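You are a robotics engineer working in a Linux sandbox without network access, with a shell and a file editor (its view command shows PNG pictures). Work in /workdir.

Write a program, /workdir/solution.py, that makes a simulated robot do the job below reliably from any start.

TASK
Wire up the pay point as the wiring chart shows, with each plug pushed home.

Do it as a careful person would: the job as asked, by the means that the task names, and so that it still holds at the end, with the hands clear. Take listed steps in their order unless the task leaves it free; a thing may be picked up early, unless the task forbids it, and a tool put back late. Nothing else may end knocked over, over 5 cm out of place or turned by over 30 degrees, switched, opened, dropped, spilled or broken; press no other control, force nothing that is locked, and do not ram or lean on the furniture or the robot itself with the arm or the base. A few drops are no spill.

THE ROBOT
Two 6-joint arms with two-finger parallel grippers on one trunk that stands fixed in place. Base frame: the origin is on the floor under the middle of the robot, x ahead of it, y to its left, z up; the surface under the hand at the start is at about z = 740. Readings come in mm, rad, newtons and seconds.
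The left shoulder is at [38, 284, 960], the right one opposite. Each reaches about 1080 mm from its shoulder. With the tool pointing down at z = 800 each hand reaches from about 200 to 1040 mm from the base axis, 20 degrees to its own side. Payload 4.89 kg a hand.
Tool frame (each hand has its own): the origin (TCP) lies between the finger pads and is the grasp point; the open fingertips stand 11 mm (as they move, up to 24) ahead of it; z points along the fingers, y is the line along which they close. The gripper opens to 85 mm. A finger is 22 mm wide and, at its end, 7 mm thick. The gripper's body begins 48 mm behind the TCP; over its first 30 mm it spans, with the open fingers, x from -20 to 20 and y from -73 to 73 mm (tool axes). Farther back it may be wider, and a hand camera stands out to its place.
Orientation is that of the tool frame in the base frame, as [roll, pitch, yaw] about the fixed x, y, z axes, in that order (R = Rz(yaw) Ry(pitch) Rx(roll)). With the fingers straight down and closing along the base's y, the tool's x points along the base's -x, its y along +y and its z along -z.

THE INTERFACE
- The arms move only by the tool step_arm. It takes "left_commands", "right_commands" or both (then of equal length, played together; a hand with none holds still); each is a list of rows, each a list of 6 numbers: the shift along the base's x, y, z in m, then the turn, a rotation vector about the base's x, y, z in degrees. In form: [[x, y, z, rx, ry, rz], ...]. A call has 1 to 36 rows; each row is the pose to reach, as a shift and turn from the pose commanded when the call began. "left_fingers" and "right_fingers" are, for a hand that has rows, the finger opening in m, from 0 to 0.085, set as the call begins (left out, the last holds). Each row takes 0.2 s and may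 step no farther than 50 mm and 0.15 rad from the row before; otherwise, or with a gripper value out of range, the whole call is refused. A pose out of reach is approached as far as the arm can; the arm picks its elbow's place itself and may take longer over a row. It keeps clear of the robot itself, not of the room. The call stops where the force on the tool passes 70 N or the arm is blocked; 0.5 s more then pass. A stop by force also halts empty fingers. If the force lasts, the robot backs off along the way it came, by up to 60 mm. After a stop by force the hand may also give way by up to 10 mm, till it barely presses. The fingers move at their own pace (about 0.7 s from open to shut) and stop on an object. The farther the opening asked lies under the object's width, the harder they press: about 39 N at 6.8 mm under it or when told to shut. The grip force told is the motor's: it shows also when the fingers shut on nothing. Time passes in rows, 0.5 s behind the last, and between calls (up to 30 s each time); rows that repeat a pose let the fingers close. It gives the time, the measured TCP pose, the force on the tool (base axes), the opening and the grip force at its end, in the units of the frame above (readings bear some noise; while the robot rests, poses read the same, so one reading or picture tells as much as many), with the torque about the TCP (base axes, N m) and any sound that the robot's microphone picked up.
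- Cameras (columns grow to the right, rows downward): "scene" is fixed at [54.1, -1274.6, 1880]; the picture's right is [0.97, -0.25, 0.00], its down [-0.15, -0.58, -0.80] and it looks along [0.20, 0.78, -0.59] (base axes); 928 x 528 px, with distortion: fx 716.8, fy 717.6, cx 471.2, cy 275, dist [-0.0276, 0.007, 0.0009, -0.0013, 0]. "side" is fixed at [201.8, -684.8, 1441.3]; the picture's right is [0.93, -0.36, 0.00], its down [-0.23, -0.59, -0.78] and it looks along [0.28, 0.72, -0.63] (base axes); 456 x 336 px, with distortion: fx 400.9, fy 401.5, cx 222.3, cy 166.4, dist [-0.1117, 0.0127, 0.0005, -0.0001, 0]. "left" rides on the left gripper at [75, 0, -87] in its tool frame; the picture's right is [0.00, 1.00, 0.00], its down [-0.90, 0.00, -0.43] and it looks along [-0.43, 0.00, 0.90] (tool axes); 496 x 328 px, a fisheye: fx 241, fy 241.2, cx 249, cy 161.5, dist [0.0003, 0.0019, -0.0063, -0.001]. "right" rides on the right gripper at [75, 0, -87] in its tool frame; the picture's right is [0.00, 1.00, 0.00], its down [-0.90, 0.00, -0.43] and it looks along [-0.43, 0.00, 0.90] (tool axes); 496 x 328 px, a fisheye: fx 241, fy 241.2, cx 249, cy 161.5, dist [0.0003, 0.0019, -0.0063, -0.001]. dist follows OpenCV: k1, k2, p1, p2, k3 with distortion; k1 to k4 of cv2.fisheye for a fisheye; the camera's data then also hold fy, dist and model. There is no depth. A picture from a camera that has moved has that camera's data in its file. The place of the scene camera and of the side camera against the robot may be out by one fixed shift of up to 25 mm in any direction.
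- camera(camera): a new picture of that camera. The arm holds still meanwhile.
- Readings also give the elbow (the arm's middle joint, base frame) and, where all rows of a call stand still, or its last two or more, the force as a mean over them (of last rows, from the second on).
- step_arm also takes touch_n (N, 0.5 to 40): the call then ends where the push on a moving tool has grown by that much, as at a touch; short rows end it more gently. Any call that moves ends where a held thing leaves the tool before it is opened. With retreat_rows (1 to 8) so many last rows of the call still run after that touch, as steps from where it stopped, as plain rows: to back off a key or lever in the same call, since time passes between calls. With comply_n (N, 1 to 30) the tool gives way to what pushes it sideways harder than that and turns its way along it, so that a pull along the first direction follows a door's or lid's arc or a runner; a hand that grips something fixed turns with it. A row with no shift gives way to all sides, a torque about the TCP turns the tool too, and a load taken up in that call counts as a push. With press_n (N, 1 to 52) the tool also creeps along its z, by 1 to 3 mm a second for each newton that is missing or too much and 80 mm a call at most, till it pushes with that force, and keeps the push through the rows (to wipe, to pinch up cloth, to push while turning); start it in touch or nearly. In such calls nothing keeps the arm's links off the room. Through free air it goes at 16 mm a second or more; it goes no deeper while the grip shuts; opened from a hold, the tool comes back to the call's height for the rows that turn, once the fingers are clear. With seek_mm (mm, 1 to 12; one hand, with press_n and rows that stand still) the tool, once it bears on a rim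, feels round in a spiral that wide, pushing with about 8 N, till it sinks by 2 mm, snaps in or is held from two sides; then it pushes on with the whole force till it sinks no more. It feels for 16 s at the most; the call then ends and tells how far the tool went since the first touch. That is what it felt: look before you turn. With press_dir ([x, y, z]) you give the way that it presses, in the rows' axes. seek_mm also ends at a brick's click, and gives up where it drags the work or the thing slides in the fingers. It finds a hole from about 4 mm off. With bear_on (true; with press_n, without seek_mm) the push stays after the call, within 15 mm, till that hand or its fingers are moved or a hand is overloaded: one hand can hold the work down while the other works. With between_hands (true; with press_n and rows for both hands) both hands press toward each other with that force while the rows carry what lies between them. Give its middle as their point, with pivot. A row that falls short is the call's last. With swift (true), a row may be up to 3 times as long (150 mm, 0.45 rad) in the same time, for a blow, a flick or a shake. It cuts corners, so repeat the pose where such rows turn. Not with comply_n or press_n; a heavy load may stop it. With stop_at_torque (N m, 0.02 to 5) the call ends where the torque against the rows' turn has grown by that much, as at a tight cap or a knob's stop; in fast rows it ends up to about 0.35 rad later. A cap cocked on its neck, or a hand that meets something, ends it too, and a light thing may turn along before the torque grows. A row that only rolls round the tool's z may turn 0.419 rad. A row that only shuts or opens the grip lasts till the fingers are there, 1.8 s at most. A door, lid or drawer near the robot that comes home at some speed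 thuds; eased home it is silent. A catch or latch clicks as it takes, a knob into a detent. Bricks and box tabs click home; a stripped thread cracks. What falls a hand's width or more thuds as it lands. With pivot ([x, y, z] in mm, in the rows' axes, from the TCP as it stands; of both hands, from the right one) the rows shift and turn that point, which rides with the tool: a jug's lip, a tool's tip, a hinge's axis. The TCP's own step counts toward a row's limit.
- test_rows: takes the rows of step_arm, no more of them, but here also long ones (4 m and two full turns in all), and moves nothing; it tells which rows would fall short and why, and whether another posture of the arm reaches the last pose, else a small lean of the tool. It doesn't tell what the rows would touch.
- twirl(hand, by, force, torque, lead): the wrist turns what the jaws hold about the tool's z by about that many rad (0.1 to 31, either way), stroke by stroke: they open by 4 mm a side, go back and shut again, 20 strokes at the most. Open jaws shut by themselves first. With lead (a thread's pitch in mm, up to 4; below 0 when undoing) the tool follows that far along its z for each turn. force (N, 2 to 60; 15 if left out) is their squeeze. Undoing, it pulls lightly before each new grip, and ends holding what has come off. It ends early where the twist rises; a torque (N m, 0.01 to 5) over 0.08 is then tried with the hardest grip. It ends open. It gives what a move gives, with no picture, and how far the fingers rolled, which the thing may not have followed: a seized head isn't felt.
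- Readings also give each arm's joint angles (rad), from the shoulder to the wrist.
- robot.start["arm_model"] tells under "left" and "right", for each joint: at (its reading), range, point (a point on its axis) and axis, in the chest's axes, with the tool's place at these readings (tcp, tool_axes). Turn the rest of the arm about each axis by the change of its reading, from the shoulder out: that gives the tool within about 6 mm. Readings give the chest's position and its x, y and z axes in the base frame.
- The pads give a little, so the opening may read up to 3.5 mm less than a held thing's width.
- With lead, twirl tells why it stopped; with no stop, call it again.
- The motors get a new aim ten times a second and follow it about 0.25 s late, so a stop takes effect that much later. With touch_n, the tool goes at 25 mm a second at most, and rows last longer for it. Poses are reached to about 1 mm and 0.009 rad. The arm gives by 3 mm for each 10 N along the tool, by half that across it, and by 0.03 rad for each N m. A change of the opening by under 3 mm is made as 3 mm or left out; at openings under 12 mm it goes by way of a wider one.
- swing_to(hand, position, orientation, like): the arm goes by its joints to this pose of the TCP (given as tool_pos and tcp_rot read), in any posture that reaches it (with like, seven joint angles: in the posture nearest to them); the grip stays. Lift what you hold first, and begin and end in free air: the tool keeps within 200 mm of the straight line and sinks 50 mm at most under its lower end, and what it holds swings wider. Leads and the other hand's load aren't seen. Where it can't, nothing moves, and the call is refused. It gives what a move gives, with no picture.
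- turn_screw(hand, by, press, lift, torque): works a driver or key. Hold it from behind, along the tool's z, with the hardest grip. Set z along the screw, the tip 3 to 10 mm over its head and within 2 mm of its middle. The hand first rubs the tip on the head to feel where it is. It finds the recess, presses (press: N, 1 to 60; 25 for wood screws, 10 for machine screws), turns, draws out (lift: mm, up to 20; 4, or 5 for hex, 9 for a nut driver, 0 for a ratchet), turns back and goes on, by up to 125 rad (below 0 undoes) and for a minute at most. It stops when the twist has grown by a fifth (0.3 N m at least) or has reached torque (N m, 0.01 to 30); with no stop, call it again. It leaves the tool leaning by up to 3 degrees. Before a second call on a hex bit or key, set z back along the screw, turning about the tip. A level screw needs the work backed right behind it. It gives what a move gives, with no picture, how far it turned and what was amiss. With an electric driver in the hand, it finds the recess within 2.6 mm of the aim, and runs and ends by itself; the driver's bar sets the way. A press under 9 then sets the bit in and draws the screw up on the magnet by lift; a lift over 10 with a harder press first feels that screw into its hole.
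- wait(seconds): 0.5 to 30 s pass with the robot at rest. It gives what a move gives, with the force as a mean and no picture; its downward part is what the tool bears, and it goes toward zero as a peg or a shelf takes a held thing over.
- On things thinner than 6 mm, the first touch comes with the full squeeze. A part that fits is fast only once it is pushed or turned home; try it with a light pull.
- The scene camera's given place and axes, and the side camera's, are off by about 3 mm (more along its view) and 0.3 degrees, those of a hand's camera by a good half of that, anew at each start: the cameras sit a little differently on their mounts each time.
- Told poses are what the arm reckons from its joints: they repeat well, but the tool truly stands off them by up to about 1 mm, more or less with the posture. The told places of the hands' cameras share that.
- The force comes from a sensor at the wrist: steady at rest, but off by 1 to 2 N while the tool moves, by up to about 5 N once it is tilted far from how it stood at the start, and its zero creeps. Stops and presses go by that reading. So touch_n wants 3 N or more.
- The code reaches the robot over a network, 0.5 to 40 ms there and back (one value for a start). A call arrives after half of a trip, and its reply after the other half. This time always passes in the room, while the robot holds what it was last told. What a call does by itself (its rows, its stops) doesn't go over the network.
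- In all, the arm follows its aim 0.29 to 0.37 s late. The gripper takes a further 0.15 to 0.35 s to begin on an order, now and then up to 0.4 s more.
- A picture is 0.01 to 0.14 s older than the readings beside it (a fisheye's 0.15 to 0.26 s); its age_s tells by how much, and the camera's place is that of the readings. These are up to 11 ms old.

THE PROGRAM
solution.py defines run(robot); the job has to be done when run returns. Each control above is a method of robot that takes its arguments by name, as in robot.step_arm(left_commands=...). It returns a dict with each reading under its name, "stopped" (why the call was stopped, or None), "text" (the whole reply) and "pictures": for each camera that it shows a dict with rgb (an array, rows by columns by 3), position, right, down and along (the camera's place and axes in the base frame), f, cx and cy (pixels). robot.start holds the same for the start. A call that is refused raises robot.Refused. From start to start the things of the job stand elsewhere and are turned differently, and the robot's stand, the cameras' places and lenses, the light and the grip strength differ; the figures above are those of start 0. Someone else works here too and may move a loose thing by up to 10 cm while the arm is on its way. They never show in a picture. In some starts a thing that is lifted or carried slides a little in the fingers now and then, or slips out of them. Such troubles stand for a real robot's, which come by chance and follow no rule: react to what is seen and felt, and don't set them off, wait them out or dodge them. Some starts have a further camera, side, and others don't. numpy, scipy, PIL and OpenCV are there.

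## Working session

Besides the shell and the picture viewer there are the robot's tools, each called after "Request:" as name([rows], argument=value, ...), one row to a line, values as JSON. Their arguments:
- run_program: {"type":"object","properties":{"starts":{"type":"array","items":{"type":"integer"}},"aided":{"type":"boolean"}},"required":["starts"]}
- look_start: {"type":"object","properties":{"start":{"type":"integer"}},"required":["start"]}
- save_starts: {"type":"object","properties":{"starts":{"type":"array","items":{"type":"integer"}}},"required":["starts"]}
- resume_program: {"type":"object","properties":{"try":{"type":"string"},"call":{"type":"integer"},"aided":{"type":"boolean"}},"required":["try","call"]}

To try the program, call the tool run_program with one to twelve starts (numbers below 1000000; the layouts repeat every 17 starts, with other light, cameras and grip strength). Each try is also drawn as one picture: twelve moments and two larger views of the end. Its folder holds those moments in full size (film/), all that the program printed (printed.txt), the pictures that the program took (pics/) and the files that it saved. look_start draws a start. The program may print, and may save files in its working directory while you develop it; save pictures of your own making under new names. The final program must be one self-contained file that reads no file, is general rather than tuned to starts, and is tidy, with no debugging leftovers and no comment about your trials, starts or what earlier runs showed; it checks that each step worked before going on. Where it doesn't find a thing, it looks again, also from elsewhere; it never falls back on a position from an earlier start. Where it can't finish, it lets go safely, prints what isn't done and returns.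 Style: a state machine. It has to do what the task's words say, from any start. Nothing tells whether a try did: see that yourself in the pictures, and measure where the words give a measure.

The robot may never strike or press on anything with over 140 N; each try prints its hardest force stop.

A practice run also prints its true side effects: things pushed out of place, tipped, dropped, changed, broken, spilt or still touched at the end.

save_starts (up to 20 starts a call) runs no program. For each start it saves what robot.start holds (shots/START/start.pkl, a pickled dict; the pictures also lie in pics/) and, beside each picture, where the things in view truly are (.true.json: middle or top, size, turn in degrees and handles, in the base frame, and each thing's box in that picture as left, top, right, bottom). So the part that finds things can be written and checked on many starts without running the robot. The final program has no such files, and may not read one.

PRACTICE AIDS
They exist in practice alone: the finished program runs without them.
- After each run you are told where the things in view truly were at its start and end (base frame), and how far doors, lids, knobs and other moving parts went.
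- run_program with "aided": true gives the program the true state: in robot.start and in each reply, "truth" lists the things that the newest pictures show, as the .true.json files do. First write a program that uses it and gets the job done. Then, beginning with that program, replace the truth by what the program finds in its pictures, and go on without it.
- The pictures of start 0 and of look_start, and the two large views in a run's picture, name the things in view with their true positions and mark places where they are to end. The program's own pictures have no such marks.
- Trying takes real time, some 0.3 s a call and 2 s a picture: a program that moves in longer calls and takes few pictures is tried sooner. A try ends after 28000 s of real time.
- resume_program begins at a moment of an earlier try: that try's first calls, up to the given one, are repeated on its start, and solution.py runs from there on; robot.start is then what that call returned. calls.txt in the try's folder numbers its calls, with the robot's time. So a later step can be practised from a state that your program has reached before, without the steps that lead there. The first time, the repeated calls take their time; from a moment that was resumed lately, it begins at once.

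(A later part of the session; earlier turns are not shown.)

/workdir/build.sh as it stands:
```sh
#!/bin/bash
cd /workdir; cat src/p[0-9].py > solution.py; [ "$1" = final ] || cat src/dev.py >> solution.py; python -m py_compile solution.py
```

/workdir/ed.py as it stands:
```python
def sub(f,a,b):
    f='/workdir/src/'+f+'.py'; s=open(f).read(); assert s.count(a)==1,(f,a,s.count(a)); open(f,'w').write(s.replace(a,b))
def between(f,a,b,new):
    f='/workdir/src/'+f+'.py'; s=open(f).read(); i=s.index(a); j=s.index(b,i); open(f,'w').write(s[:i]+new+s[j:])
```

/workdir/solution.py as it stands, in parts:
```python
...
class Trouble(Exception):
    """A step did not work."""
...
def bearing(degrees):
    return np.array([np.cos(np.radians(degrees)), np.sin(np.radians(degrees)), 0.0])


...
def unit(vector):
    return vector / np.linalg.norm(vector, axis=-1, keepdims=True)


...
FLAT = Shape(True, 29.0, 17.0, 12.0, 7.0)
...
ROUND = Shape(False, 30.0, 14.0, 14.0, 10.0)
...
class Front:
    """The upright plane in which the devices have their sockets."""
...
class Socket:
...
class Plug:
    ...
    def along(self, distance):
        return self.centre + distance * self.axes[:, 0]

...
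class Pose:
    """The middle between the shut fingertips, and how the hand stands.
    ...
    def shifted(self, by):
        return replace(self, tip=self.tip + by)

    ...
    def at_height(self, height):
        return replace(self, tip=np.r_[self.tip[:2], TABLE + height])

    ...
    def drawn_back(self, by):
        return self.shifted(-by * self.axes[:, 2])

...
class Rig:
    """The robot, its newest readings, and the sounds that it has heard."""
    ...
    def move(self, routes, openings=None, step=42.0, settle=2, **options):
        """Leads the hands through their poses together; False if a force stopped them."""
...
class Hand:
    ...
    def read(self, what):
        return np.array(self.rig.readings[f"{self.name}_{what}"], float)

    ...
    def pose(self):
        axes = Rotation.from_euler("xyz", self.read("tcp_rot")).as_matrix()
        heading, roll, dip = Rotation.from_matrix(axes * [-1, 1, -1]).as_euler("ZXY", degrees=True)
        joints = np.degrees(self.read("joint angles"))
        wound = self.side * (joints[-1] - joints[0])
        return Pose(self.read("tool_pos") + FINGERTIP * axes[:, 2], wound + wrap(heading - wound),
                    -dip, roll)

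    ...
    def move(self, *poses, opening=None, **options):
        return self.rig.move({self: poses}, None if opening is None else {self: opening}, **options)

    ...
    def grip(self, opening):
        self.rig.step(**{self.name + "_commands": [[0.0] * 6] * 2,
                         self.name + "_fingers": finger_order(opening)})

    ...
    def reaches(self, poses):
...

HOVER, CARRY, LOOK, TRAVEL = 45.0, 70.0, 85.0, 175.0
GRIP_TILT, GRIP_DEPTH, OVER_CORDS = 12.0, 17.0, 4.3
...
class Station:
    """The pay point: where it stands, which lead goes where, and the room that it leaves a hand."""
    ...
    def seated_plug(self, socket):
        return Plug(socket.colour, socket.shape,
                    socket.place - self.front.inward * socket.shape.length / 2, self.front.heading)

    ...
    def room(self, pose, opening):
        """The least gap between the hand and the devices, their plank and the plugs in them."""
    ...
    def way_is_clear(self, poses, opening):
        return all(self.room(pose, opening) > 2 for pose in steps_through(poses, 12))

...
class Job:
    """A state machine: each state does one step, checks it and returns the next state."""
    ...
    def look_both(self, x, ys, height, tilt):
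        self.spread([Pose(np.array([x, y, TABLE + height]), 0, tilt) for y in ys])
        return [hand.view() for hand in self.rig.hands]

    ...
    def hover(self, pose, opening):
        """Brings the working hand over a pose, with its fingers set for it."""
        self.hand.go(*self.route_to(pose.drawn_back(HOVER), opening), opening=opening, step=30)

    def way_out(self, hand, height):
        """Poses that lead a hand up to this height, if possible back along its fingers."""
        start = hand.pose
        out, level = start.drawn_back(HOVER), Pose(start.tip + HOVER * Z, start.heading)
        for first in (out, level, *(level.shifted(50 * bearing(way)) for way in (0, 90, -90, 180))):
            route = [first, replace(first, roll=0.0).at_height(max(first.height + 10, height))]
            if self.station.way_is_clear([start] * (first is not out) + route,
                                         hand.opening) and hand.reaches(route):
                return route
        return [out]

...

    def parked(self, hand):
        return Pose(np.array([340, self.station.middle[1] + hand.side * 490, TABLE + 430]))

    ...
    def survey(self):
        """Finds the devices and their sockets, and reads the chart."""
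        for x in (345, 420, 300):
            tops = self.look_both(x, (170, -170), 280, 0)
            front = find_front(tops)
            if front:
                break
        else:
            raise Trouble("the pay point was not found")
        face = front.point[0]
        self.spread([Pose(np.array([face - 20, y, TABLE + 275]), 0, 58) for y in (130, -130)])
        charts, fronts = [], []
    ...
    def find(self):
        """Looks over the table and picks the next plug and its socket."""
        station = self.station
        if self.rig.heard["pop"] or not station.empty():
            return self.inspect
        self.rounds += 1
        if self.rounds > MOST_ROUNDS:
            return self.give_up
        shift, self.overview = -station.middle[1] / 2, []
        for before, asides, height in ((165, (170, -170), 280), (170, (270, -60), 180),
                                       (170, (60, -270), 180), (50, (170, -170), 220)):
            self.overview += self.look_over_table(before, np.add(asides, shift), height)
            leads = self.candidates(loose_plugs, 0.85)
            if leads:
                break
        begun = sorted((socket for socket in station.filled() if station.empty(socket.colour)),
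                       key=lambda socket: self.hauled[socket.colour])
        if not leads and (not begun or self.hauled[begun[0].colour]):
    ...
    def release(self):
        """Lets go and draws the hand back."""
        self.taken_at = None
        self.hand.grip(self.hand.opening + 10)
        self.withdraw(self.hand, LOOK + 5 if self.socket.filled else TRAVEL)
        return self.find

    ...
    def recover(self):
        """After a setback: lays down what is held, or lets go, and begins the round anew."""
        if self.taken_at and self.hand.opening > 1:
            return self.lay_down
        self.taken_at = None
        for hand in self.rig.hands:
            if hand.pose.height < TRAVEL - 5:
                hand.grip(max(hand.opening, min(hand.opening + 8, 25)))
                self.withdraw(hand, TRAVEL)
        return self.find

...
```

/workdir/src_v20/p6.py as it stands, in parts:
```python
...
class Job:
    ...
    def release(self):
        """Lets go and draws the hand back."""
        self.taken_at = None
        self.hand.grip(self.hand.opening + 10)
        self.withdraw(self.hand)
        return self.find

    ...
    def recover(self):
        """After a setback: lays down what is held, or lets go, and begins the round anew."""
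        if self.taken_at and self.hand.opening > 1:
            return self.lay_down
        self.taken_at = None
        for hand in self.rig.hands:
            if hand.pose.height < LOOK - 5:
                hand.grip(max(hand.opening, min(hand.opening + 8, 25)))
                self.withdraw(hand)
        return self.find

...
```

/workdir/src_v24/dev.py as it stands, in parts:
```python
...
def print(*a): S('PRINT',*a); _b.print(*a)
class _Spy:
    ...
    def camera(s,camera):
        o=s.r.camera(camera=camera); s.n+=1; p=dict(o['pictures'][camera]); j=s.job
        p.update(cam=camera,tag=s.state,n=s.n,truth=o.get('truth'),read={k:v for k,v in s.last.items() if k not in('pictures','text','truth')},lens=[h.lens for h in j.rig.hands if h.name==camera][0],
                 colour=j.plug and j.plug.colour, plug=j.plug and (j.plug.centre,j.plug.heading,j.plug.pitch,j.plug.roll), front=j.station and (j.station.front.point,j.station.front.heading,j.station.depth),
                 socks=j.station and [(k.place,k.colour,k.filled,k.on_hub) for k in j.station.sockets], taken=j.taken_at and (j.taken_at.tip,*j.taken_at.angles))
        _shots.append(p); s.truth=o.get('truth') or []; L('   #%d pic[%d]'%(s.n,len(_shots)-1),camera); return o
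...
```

View /workdir/v/a.png

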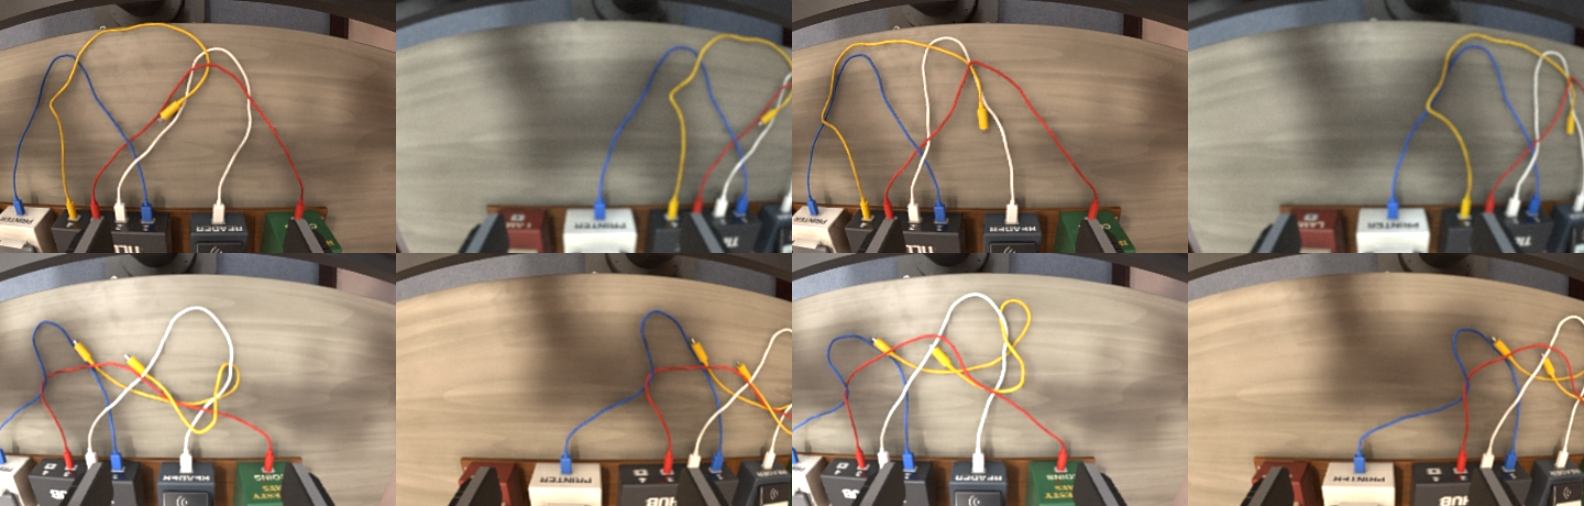

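```bash
cd /workdir && cp solution.py sol_025.py && cat mkexp.sh && cat > exp_hook.py <<'E'
def run(robot):
    np.set_printoptions(suppress=True,precision=1)
    rig=Rig(robot); hand=min(rig.hands,key=lambda h:h.pose.height)
    def say(t): print(t,hand.name,hand.pose.tip,hand.pose.angles,'F',hand.read('force'),'T',(hand.read('wrist_torque')*10).round(1),'w',hand.opening,dict(rig.heard))
    def pics():
        for c in (hand.name,'side','scene'):
            try: robot.camera(camera=c)
            except robot.Refused: pass
    def lift(t):
        ok=hand.move(hand.pose.at_height(280),step=12,touch_n=7); say(t+(' FREE' if ok else ' hooked')); return ok
    say('start'); top=hand.pose
    if VARIANT=='look':
        pics()
        other=next(h for h in rig.hands if h is not hand)
        other.move(Pose(top.tip+[40,other.side*260,90],-other.side*90,50)); robot.camera(camera=other.name)
        hand.move(hand.pose.shifted(-40*Z),step=10); say('eased'); hand.grip(85); say('opened'); robot.camera(camera=hand.name); robot.camera(camera=other.name)
        lift('after opening'); robot.camera(camera=hand.name); robot.camera(camera=other.name)
E
./mkexp.sh exp_hook.py look; tail -22 solution.py | head -5
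```

```text
#!/bin/bash
cd /workdir; python - "$@" <<'P'
import sys,glob
s=''.join(open(f).read() for f in sorted(glob.glob('src/p[0-5].py')))
open('solution.py','w').write(s+open(sys.argv[1]).read()%sys.argv[2])
P
python -m py_compile solution.pyTraceback (most recent call last):
  File "<stdin>", line 3, in <module>
TypeError: not all arguments converted during string formatting
```

```bash
cd /workdir && sed -i '1i VARIANT="%s"' exp_hook.py && ./mkexp.sh exp_hook.py look; tail -20 solution.py | head -4
```

```text
                      for pose in hand_poses(station, place, heading, opening, [(0, 0)])]
    return sorted(grips, key=lambda grip: grip.cost + abs(grip.pose.heading) / 360)
VARIANT="look"
def run(robot):
```

Request:
resume_program(try="025_start59", call=296, aided=true)

```text
start 59: the program ran to its end; ended at 567 s after 12 calls; force stops 0; side effects: pay red lead is still touched; picture: runs/026_start59/film.png
truly, at the start (base frame, mm): blue lead middle [388.0, -193.0, 742.0]; blue plug middle [406.0, -36.0, 746.0], turned -15.0 degrees; blue plug middle [452.0, -48.0, 746.0], turned -15.0 degrees; white lead middle [425.0, 333.0, 742.0]; white plug middle [362.0, 199.0, 746.0], turned 146.0 degrees; white plug middle [402.0, 172.0, 746.0], turned 146.0 degrees; red lead middle [361.0, -82.0, 742.0]; red plug middle [363.0, 56.0, 747.0], turned 21.0 degrees; red plug middle [408.0, 74.0, 747.0], turned 21.0 degrees; yellow lead middle [273.0, 246.0, 742.0]; yellow plug middle [271.0, 86.0, 747.0], turned -172.0 degrees; yellow plug middle [318.0, 92.0, 747.0], turned -172.0 degrees; wiring chart middle [771.0, 57.0, 873.0], turned -84.0 degrees
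truly, at the end (base frame, mm): blue lead middle [343.0, -7.0, 772.0]; blue plug middle [483.0, 116.0, 782.0], turned -89.0 degrees; blue plug middle [483.0, -135.0, 782.0], turned -90.0 degrees; white lead middle [336.0, 150.0, 765.0]; white plug middle [483.0, 72.0, 782.0], turned -91.0 degrees; white plug middle [483.0, 230.0, 782.0], turned -90.0 degrees; red lead middle [355.0, 180.0, 814.0]; red plug middle [484.0, 363.0, 782.0], turned -84.0 degrees; red plug middle [484.0, 29.0, 783.0], turned -94.0 degrees; yellow lead middle [291.0, 24.0, 755.0]; yellow plug middle [340.0, 184.0, 747.0], turned 94.0 degrees; yellow plug middle [484.0, -16.0, 782.0], turned 90.0 degrees
start left [274.6 168.  850.3] [-29.9   0.5   0.1] F [ 5.7 -0.5 -1. ] T [ 0.3 -0.3  0.2] w 13.3 {}
eased left [273.4 168.3 811.1] [-29.9   0.   -0.1] F [ 0.6 -0.2  1.5] T [0.5 0.3 0.2] w 13.3 {}
opened left [277.4 171.4 810.5] [-30.1  -0.1   0.6] F [13.6 11.3 -1.8] T [ 1.8 -0.9 -1.3] w 83.2 {}
after opening hooked left [282.4 175.6 828.2] [-29.9   0.2   1.1] F [12.4  9.3 -3. ] T [ 1.5  0.4 -0.5] w 82.7 {}
```

```bash
cd /workdir && ls runs/026_start59/pics/*.png && python - <<'E'
import cv2,glob,os,numpy as np
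F=sorted(glob.glob('/workdir/runs/026_start59/pics/*.png'))
F=[f for f in F if 'left' in f or 'right' in f][-6:]
ims=[np.clip(cv2.imread(f)*1.5,0,255).astype('u1') for f in F]
for f,i in zip(F,ims): cv2.putText(i,os.path.basename(f),(2,14),0,.5,(0,255,0),1)
cv2.imwrite('/workdir/v/a.png',np.vstack([np.hstack(ims[:3]),np.hstack(ims[3:])]))
E
```

```text
runs/026_start59/pics/338_left.png
runs/026_start59/pics/339_side.png
runs/026_start59/pics/340_scene.png
runs/026_start59/pics/342_right.png
runs/026_start59/pics/345_left.png
runs/026_start59/pics/346_right.png
runs/026_start59/pics/348_left.png
runs/026_start59/pics/349_right.png
```

View /workdir/v/a.png

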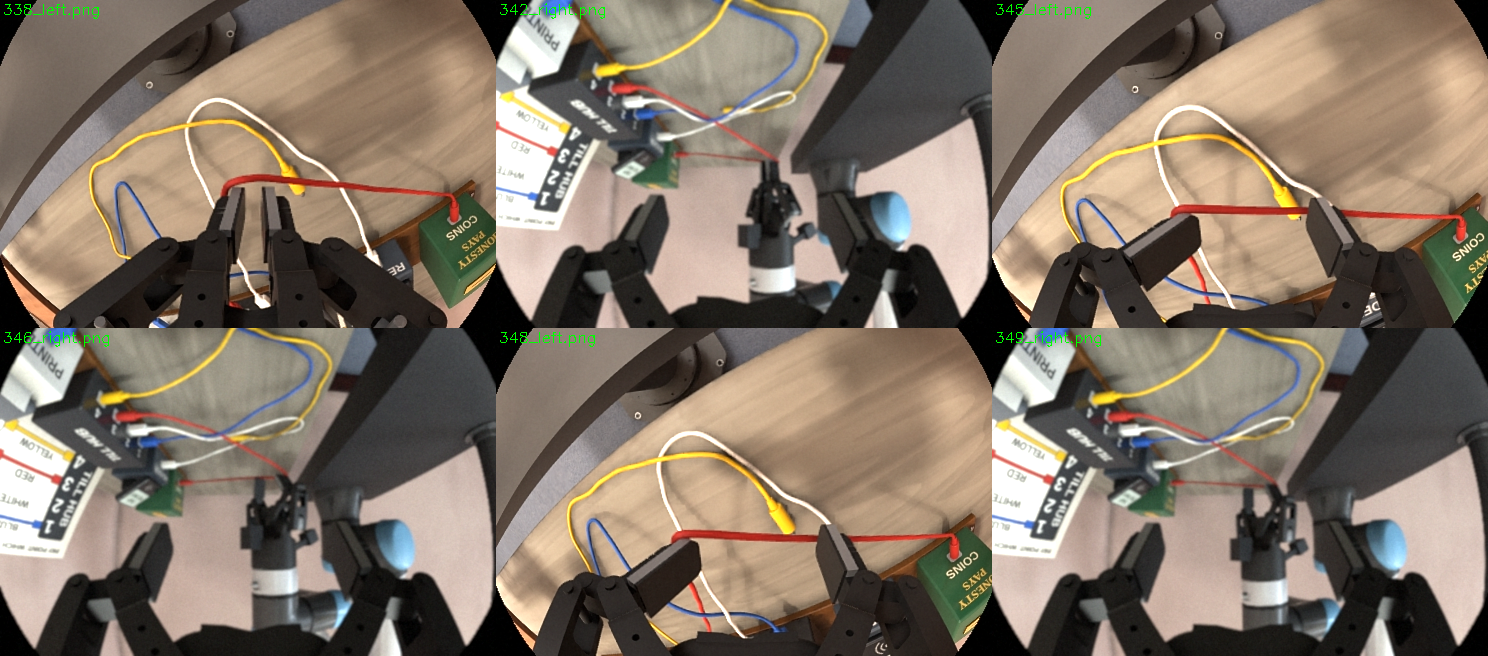

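```bash
cd /workdir && cat > e9.py <<'E'
from ed import *
between('p6','''    def way_out(self, hand, height):''','''    def parked(self, hand):''','''    def way_out(self, hand):
        """Poses that lead a hand up over all cords, if possible back along its fingers."""
        start = hand.pose
        out, level = start.drawn_back(HOVER), Pose(start.tip + HOVER * Z, start.heading)
        firsts = (out, level, *(level.shifted(50 * bearing(way)) for way in (0, 90, -90, 180)))
        for first, height in itertools.product(firsts, (OVERVIEW, TRAVEL)):
            route = [first, replace(first, roll=0.0).at_height(max(first.height + 10, height))]
            if self.station.way_is_clear([start] * (first is not out) + route,
                                         hand.opening) and hand.reaches(route):
                return route
        return [out]

    def give_way(self, hand, pull):
        """Slackens a cord that clings to the hand, or else opens the fingers from round it."""
        station, start = self.station, hand.pose
        for by in (60, 40, 20):
            eased = start.shifted(by * pull)
            if (eased.height > 25 and station.way_is_clear([start, eased], hand.opening)
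                    and hand.reaches([eased])):
                hand.move(eased, step=10)
                return
        if station.room(start, hand.opening + 25) > 2:
            hand.grip(hand.opening + 25)

    def withdraw(self, hand):
        """Draws an empty hand out from among the cords, without tugging at them."""
        for force in (7, 7, 7, 9, 12, 20):
            slack = hand.read("force")
            if hand.move(*self.way_out(hand), step=12, touch_n=force):
                return
            self.give_way(hand, unit(hand.read("force") - slack + 1e-6))

''')
sub('p6','self.withdraw(self.hand, LOOK + 5 if self.socket.filled else TRAVEL)','self.withdraw(self.hand)')
sub('p6','self.withdraw(hand, TRAVEL)','self.withdraw(hand)')
sub('p5','HOVER, CARRY, LOOK, TRAVEL = 45.0, 70.0, 85.0, 175.0','HOVER, CARRY, LOOK, TRAVEL, OVERVIEW = 45.0, 70.0, 85.0, 175.0, 280.0')
sub('p6','''in ((165, (170, -170), 280), (170, (270, -60), 180),''','''in ((165, (170, -170), OVERVIEW), (170, (270, -60), 180),''')
sub('p6','self.look_both(x, (170, -170), 280, 0)','self.look_both(x, (170, -170), OVERVIEW, 0)')
E
python e9.py && cat > exp_hook2.py <<'E'

def run(robot):
    np.set_printoptions(suppress=True,precision=1)
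    job=Job(robot); rig=job.rig; hand=min(rig.hands,key=lambda h:h.pose.height)
    face,y0=FACE_Y0
    socks=[Socket(np.array([face,y0+o,782.]),FLAT if c in('blue','white') else ROUND,'',c,abs(o)<100,c!='yellow') for o,c in zip((315,180,66,22,-22,-66,-185,-320),'red white blue white red yellow blue yellow'.split())]
    job.station=Station(Front(np.array([face,0,782.]),0.),socks,300.)
    step=rig.step
    def spy(**k):
        o=step(**k); print(k.get('touch_n'),hand.pose.tip,hand.pose.angles,'F',hand.read('force'),'w',hand.opening,'STOP' if o else '',dict(rig.heard)); return o
    rig.step=spy
    robot.camera(camera=hand.name)
    if EASE: hand.move(hand.pose.shifted(-40*Z),step=10)
    job.withdraw(hand); robot.camera(camera=hand.name)
E
./build.sh final; cat exp_hook2.py >> solution.py; echo "FACE_Y0=(500.,50.); EASE=True" >> solution.py
```

```text
(no output)
```

Request:
resume_program(try="025_start59", call=296, aided=true)

```text
start 59: the program ran to its end; ended at 572 s after 9 calls; force stops 0; side effects: none; picture: runs/027_start59/film.png
truly, at the start (base frame, mm): blue lead middle [388.0, -193.0, 742.0]; blue plug middle [406.0, -36.0, 746.0], turned -15.0 degrees; blue plug middle [452.0, -48.0, 746.0], turned -15.0 degrees; white lead middle [425.0, 333.0, 742.0]; white plug middle [362.0, 199.0, 746.0], turned 146.0 degrees; white plug middle [402.0, 172.0, 746.0], turned 146.0 degrees; red lead middle [361.0, -82.0, 742.0]; red plug middle [363.0, 56.0, 747.0], turned 21.0 degrees; red plug middle [408.0, 74.0, 747.0], turned 21.0 degrees; yellow lead middle [273.0, 246.0, 742.0]; yellow plug middle [271.0, 86.0, 747.0], turned -172.0 degrees; yellow plug middle [318.0, 92.0, 747.0], turned -172.0 degrees; wiring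 chart middle [771.0, 57.0, 873.0], turned -84.0 degrees
truly, at the end (base frame, mm): blue lead middle [341.0, -11.0, 758.0]; blue plug middle [483.0, 116.0, 782.0], turned -90.0 degrees; blue plug middle [483.0, -135.0, 782.0], turned -90.0 degrees; white lead middle [334.0, 148.0, 755.0]; white plug middle [483.0, 72.0, 782.0], turned -91.0 degrees; white plug middle [483.0, 230.0, 782.0], turned -90.0 degrees; red lead middle [352.0, 194.0, 759.0]; red plug middle [484.0, 364.0, 782.0], turned -86.0 degrees; red plug middle [484.0, 29.0, 782.0], turned -93.0 degrees; yellow lead middle [292.0, 24.0, 754.0]; yellow plug middle [341.0, 185.0, 747.0], turned 96.0 degrees; yellow plug middle [484.0, -16.0, 782.0], turned 90.0 degrees
None [273.4 168.  810.8] [-29.9   0.   -0.1] F [ 1.  -0.3  1. ] w 13.3  {}
7 [275.4 168.4 852. ] [-29.8   0.5   0.2] F [ 5.4 -0.7 -0.6] w 13.3 STOP {}
None [329.5 163.  831.2] [-29.8  -0.   -0. ] F [0.1 0.  1. ] w 13.3  {}
7 [ 328.9  163.  1020.1] [-29.8   0.1  -0. ] F [ 0.7 -0.4  0.4] w 13.3  {}
```

```bash
cd /workdir && ./build.sh final; cat exp_hook2.py >> solution.py; echo "FACE_Y0=(500.,-50.); EASE=True" >> solution.py
```

```text
(no output)
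```

Request:
resume_program(try="025_start65", call=305, aided=true)

```text
start 65: the program ran to its end; ended at 583 s after 9 calls; force stops 0; side effects: none; picture: runs/028_start65/film.png
truly, at the start (base frame, mm): blue lead middle [300.0, -176.0, 743.0]; blue plug middle [374.0, -35.0, 746.0], turned -37.0 degrees; blue plug middle [412.0, -65.0, 746.0], turned -36.0 degrees; white lead middle [362.0, 256.0, 742.0]; white plug middle [384.0, 99.0, 746.0], turned -163.0 degrees; white plug middle [430.0, 112.0, 746.0], turned -163.0 degrees; red lead middle [284.0, -293.0, 743.0]; red plug middle [282.0, -133.0, 747.0], turned -12.0 degrees; red plug middle [328.0, -140.0, 747.0], turned -2.0 degrees; yellow lead middle [312.0, 148.0, 742.0]; yellow plug middle [273.0, 6.0, 747.0], turned 153.0 degrees; yellow plug middle [316.0, -16.0, 747.0], turned 153.0 degrees; wiring chart middle [763.0, 10.0, 873.0], turned -88.0 degrees
truly, at the end (base frame, mm): blue lead middle [365.0, -82.0, 762.0]; blue plug middle [483.0, 16.0, 781.0], turned -90.0 degrees; blue plug middle [483.0, -235.0, 782.0], turned -92.0 degrees; white lead middle [341.0, 95.0, 760.0]; white plug middle [483.0, -28.0, 782.0], turned -91.0 degrees; white plug middle [483.0, 130.0, 781.0], turned -90.0 degrees; red lead middle [366.0, 60.0, 768.0]; red plug middle [484.0, 264.0, 783.0], turned -88.0 degrees; red plug middle [485.0, -72.0, 782.0], turned -89.0 degrees; yellow lead middle [324.0, 142.0, 752.0]; yellow plug middle [322.0, 77.0, 747.0], turned 133.0 degrees; yellow plug middle [307.0, -16.0, 747.0], turned 141.0 degrees
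None [339.6 124.4 849.1] [80.4 -0.  -0.2] F [ 0.2 -0.5  0. ] w 24.1  {}
7 [339.6 126.  896.3] [80.4 -0.1 -0.1] F [ 1.5  1.1 -1.2] w 24.4 STOP {}
None [371.7 165.5 866.1] [80.4 -0.  -0.2] F [ 0.  -0.9 -0.9] w 24.1  {}
7 [ 371.4  165.6 1020.7] [80.4 -0.   0.2] F [-0.2  0.  -0.7] w 24.1  {}
```

```bash
cd /workdir && tail -3 runs/025_start67/calls.txt; ./build.sh final; cat >> solution.py <<'E'

def run(robot):
    np.set_printoptions(suppress=True,precision=1)
    job=Job(robot); rig=job.rig; hand=rig.hands[0]
    face,y0=600.,-50.
    socks=[Socket(np.array([face,y0+o,782.]),FLAT if c in('blue','white') else ROUND,'',c,abs(o)<100,True) for o,c in zip((315,180,66,22,-22,-66,-185,-320),'red white blue white red yellow blue yellow'.split())]
    job.station=st=Station(Front(np.array([face,0,782.]),0.),socks,300.); job.hand=hand
    step=rig.step
    def spy(**k):
        o=step(**k); T=[(t['centre'],t['yaw'],t['tilt']) for t in rig.readings.get('truth',[]) if t['name']=='white plug' and t['centre'][1]>80]
        print(hand.pose.tip,'F',hand.read('force'),'w',hand.opening,'STOP' if o else '',dict(rig.heard),T); return o
    rig.step=spy
    plug=st.seated_plug(socks[1]); pose=Pose(plug.along(-5.5)-5*Z-2*Y,0,12); socks[1].filled=False
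    job.hover(pose,33); robot.camera(camera='left'); hand.move(pose,step=5,touch_n=4); hand.grip(0)
    p=hand.pose
    for d in (1,2,3,4,6,8,12,20): hand.move(p.shifted(-d*X),step=1)
E
```

```text
592 1146.4 s camera
593 1146.5 s camera
594 1150.6 s step_arm
```

Request:
resume_program(try="025_start67", call=594, aided=true)

```text
start 67: the program ran to its end; ended at 1174 s after 12 calls; force stops 0; side effects: pay white lead b is still touched; picture: runs/029_start67/film.png
truly, at the start (base frame, mm): blue lead middle [470.0, -353.0, 742.0]; blue plug middle [513.0, -201.0, 746.0], turned -24.0 degrees; blue plug middle [557.0, -221.0, 746.0], turned -24.0 degrees; white lead middle [506.0, 173.0, 743.0]; white plug middle [464.0, 38.0, 746.0], turned 147.0 degrees; white plug middle [504.0, 12.0, 746.0], turned 147.0 degrees; red lead middle [402.0, -222.0, 742.0]; red plug middle [420.0, -63.0, 747.0], turned -15.0 degrees; red plug middle [467.0, -76.0, 747.0], turned -15.0 degrees; yellow lead middle [482.0, 317.0, 742.0]; yellow plug middle [440.0, 162.0, 747.0], turned 173.0 degrees; yellow plug middle [488.0, 157.0, 747.0], turned 173.0 degrees; wiring chart middle [875.0, -84.0, 873.0], turned -91.0 degrees
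truly, at the end (base frame, mm): blue lead middle [440.0, -113.0, 754.0]; blue plug middle [583.0, 15.0, 781.0], turned -88.0 degrees; blue plug middle [583.0, -235.0, 781.0], turned -90.0 degrees; white lead middle [480.0, -14.0, 763.0]; white plug middle [583.0, -28.0, 782.0], turned -90.0 degrees; white plug middle [562.0, 129.0, 782.0], turned -89.0 degrees; red lead middle [452.0, 94.0, 760.0]; red plug middle [584.0, 264.0, 782.0], turned -88.0 degrees; red plug middle [584.0, -72.0, 782.0], turned -91.0 degrees; yellow lead middle [452.0, -203.0, 756.0]; yellow plug middle [585.0, -370.0, 782.0], turned -91.0 degrees; yellow plug middle [585.0, -116.0, 782.0], turned -91.0 degrees; wiring chart middle [875.0, -84.0, 873.0], turned -91.0 degrees
[570.4 128.1 821.7] F [0.6 0.8 0.7] w 32.8  {} [([582.0, 127.0, 782.0], -80.0, 90)]
[579.6 128.3 776.8] F [0.7 0.5 0.6] w 32.8  {} [([582.0, 127.0, 782.0], -80.0, 90)]
[580.  129.5 777. ] F [1.8 3.5 1.2] w 17.2  {} [([582.0, 130.0, 782.0], -89.0, 91)]
[580.  129.5 777. ] F [1.3 3.4 1.1] w 17.2  {} [([582.0, 130.0, 782.0], -89.0, 91)]
[580.1 129.5 777. ] F [7.7 3.  0.8] w 17.2  {} [([582.0, 130.0, 782.0], -89.0, 91)]
[573.7 127.9 776.8] F [0.9 0.8 0.8] w 17.2  {'pop': 1} [([575.0, 128.0, 782.0], -89.0, 90)]
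[575.6 129.8 777.1] F [-1.6 -0.1  0.4] w 17.2  {'pop': 1} [([577.0, 130.0, 782.0], -89.0, 91)]
[574.8 129.8 777. ] F [1.8 0.1 0.4] w 17.2  {'pop': 1} [([576.0, 130.0, 782.0], -89.0, 91)]
[572.3 129.4 776.8] F [1.2 0.4 0.7] w 17.2  {'pop': 1} [([574.0, 130.0, 782.0], -89.0, 90)]
[567.7 129.3 777.1] F [1.6 0.7 0.5] w 17.2  {'pop': 1} [([569.0, 130.0, 782.0], -89.0, 90)]
[560.5 129.2 776.7] F [1.2 0.9 0.5] w 17.2  {'pop': 1} [([562.0, 129.0, 782.0], -89.0, 91)]
```

```bash
cd /workdir && cat > e10.py <<'E'
from ed import *
sub('p6','''        for force in (7, 7, 7, 9, 12, 20):''','''        for force in (7, 7, 7, 9, 12, 20, 40):''')
sub('p6','''            self.give_way(hand, unit(hand.read("force") - slack + 1e-6))
''','''            self.give_way(hand, unit(hand.read("force") - slack + 1e-6))
        raise Trouble(f"a cord holds the {hand.name} hand back")
''')
sub('p6','''            if hand.pose.height < TRAVEL - 5:''','''            if hand.pose.height < OVERVIEW - 10:''')
E
python e10.py && ./build.sh final && awk 'length>100' solution.py; sed -n '/def way_out/,/def parked/p;/def release/,/def lay_down/p;/def recover/,$p' solution.py; rm -rf src_v25; cp -r src src_v25
```

```text
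    def way_out(self, hand):
        """Poses that lead a hand up over all cords, if possible back along its fingers."""
        start = hand.pose
        out, level = start.drawn_back(HOVER), Pose(start.tip + HOVER * Z, start.heading)
        firsts = (out, level, *(level.shifted(50 * bearing(way)) for way in (0, 90, -90, 180)))
        for first, height in itertools.product(firsts, (OVERVIEW, TRAVEL)):
            route = [first, replace(first, roll=0.0).at_height(max(first.height + 10, height))]
            if self.station.way_is_clear([start] * (first is not out) + route,
                                         hand.opening) and hand.reaches(route):
                return route
        return [out]

    def give_way(self, hand, pull):
        """Slackens a cord that clings to the hand, or else opens the fingers from round it."""
        station, start = self.station, hand.pose
        for by in (60, 40, 20):
            eased = start.shifted(by * pull)
            if (eased.height > 25 and station.way_is_clear([start, eased], hand.opening)
                    and hand.reaches([eased])):
                hand.move(eased, step=10)
                return
        if station.room(start, hand.opening + 25) > 2:
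            hand.grip(hand.opening + 25)

    def withdraw(self, hand):
        """Draws an empty hand out from among the cords, without tugging at them."""
        for force in (7, 7, 7, 9, 12, 20, 40):
            slack = hand.read("force")
            if hand.move(*self.way_out(hand), step=12, touch_n=force):
                return
            self.give_way(hand, unit(hand.read("force") - slack + 1e-6))
        raise Trouble(f"a cord holds the {hand.name} hand back")

    def parked(self, hand):
    def release(self):
        """Lets go and draws the hand back."""
        self.taken_at = None
        self.hand.grip(self.hand.opening + 10)
        self.withdraw(self.hand)
        return self.find

    def lay_down(self):
    def recover(self):
        """After a setback: lays down what is held, or lets go, and begins the round anew."""
        if self.taken_at and self.hand.opening > 1:
            return self.lay_down
        self.taken_at = None
        for hand in self.rig.hands:
            if hand.pose.height < OVERVIEW - 10:
                hand.grip(max(hand.opening, min(hand.opening + 8, 25)))
                self.withdraw(hand)
        return self.find

    def inspect(self):
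        """Looks down on the plugs in their sockets; a doubt or a pop has one tried by hand."""
        station, front = self.station, self.station.front
        views = [view for asides in ((250, -70), (70, -250))
                 for view in self.look_over_table(-45, asides, 200)]

        def gap(socket):
            seated = station.seated_plug(socket)
            view = min(views, key=lambda view: np.linalg.norm(view.origin - socket.place))
            seen = fit_plug([view], seated)
            if seen.score < 0.5:
                return np.inf
            return np.linalg.norm(seated.centre - seen.centre) + 5 * socket.doubtful

        gaps = {socket: gap(socket) for socket in station.filled() if socket not in self.retried}
        if gaps and (self.rig.heard["pop"] or max(gaps.values()) > 5):
            self.socket = max(gaps, key=gaps.get)
            return self.replug
        self.rig.heard["pop"] = 0
        return self.find if station.empty() else self.finish

    def replug(self):
        """Draws a doubtful plug back, if it is there, to push it in anew."""
        self.retried.append(self.socket)
        return self.insert if self.unplug(self.hands_near(self.socket.place)[0]) else self.release

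    def haul(self):
        """Frees a plug that can't be taken: its lead is hauled out by the other plug."""
        station, colour = self.station, self.socket.colour
        self.hauled[colour], self.relaid[colour] = self.hauled[colour] + 1, 0
        self.dismissed.clear()
        self.mishaps.clear()
        if not self.unplug(self.hands_near(station.side_of(colour) * Y)[0]):
            return self.release
        start, route = self.hand.pose, self.haul_route()
        self.hand.lead(route, 9)
        arrived = self.hand.lead(route[-2::-1] + [start], 9)
        if not (arrived and self.hand.holds(self.plug.shape.width)):
            raise Trouble(f"the {colour} plug did not get back to {self.socket.name}")
        return self.insert

    def finish(self):
        self.spread([self.parked(hand) for hand in self.rig.hands])
        print("All leads are plugged in as the chart shows.")

    def give_up(self):
        """Lets go, takes the hands away and tells what is left to do."""
        if not self.station:
            print("Not done: no lead is plugged in.")
            return
        try:
            state = self.recover
            while state != self.find:
                state = state()
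            self.spread([self.parked(hand) for hand in self.rig.hands])
        except Trouble as trouble:
            print("Setback:", trouble)
        missing = ", ".join(socket.name for socket in self.station.empty())
        print(f"Not done: no plug in {missing}." if missing else "Not done: the last check.")


def run(robot):
    Job(robot).run()
```

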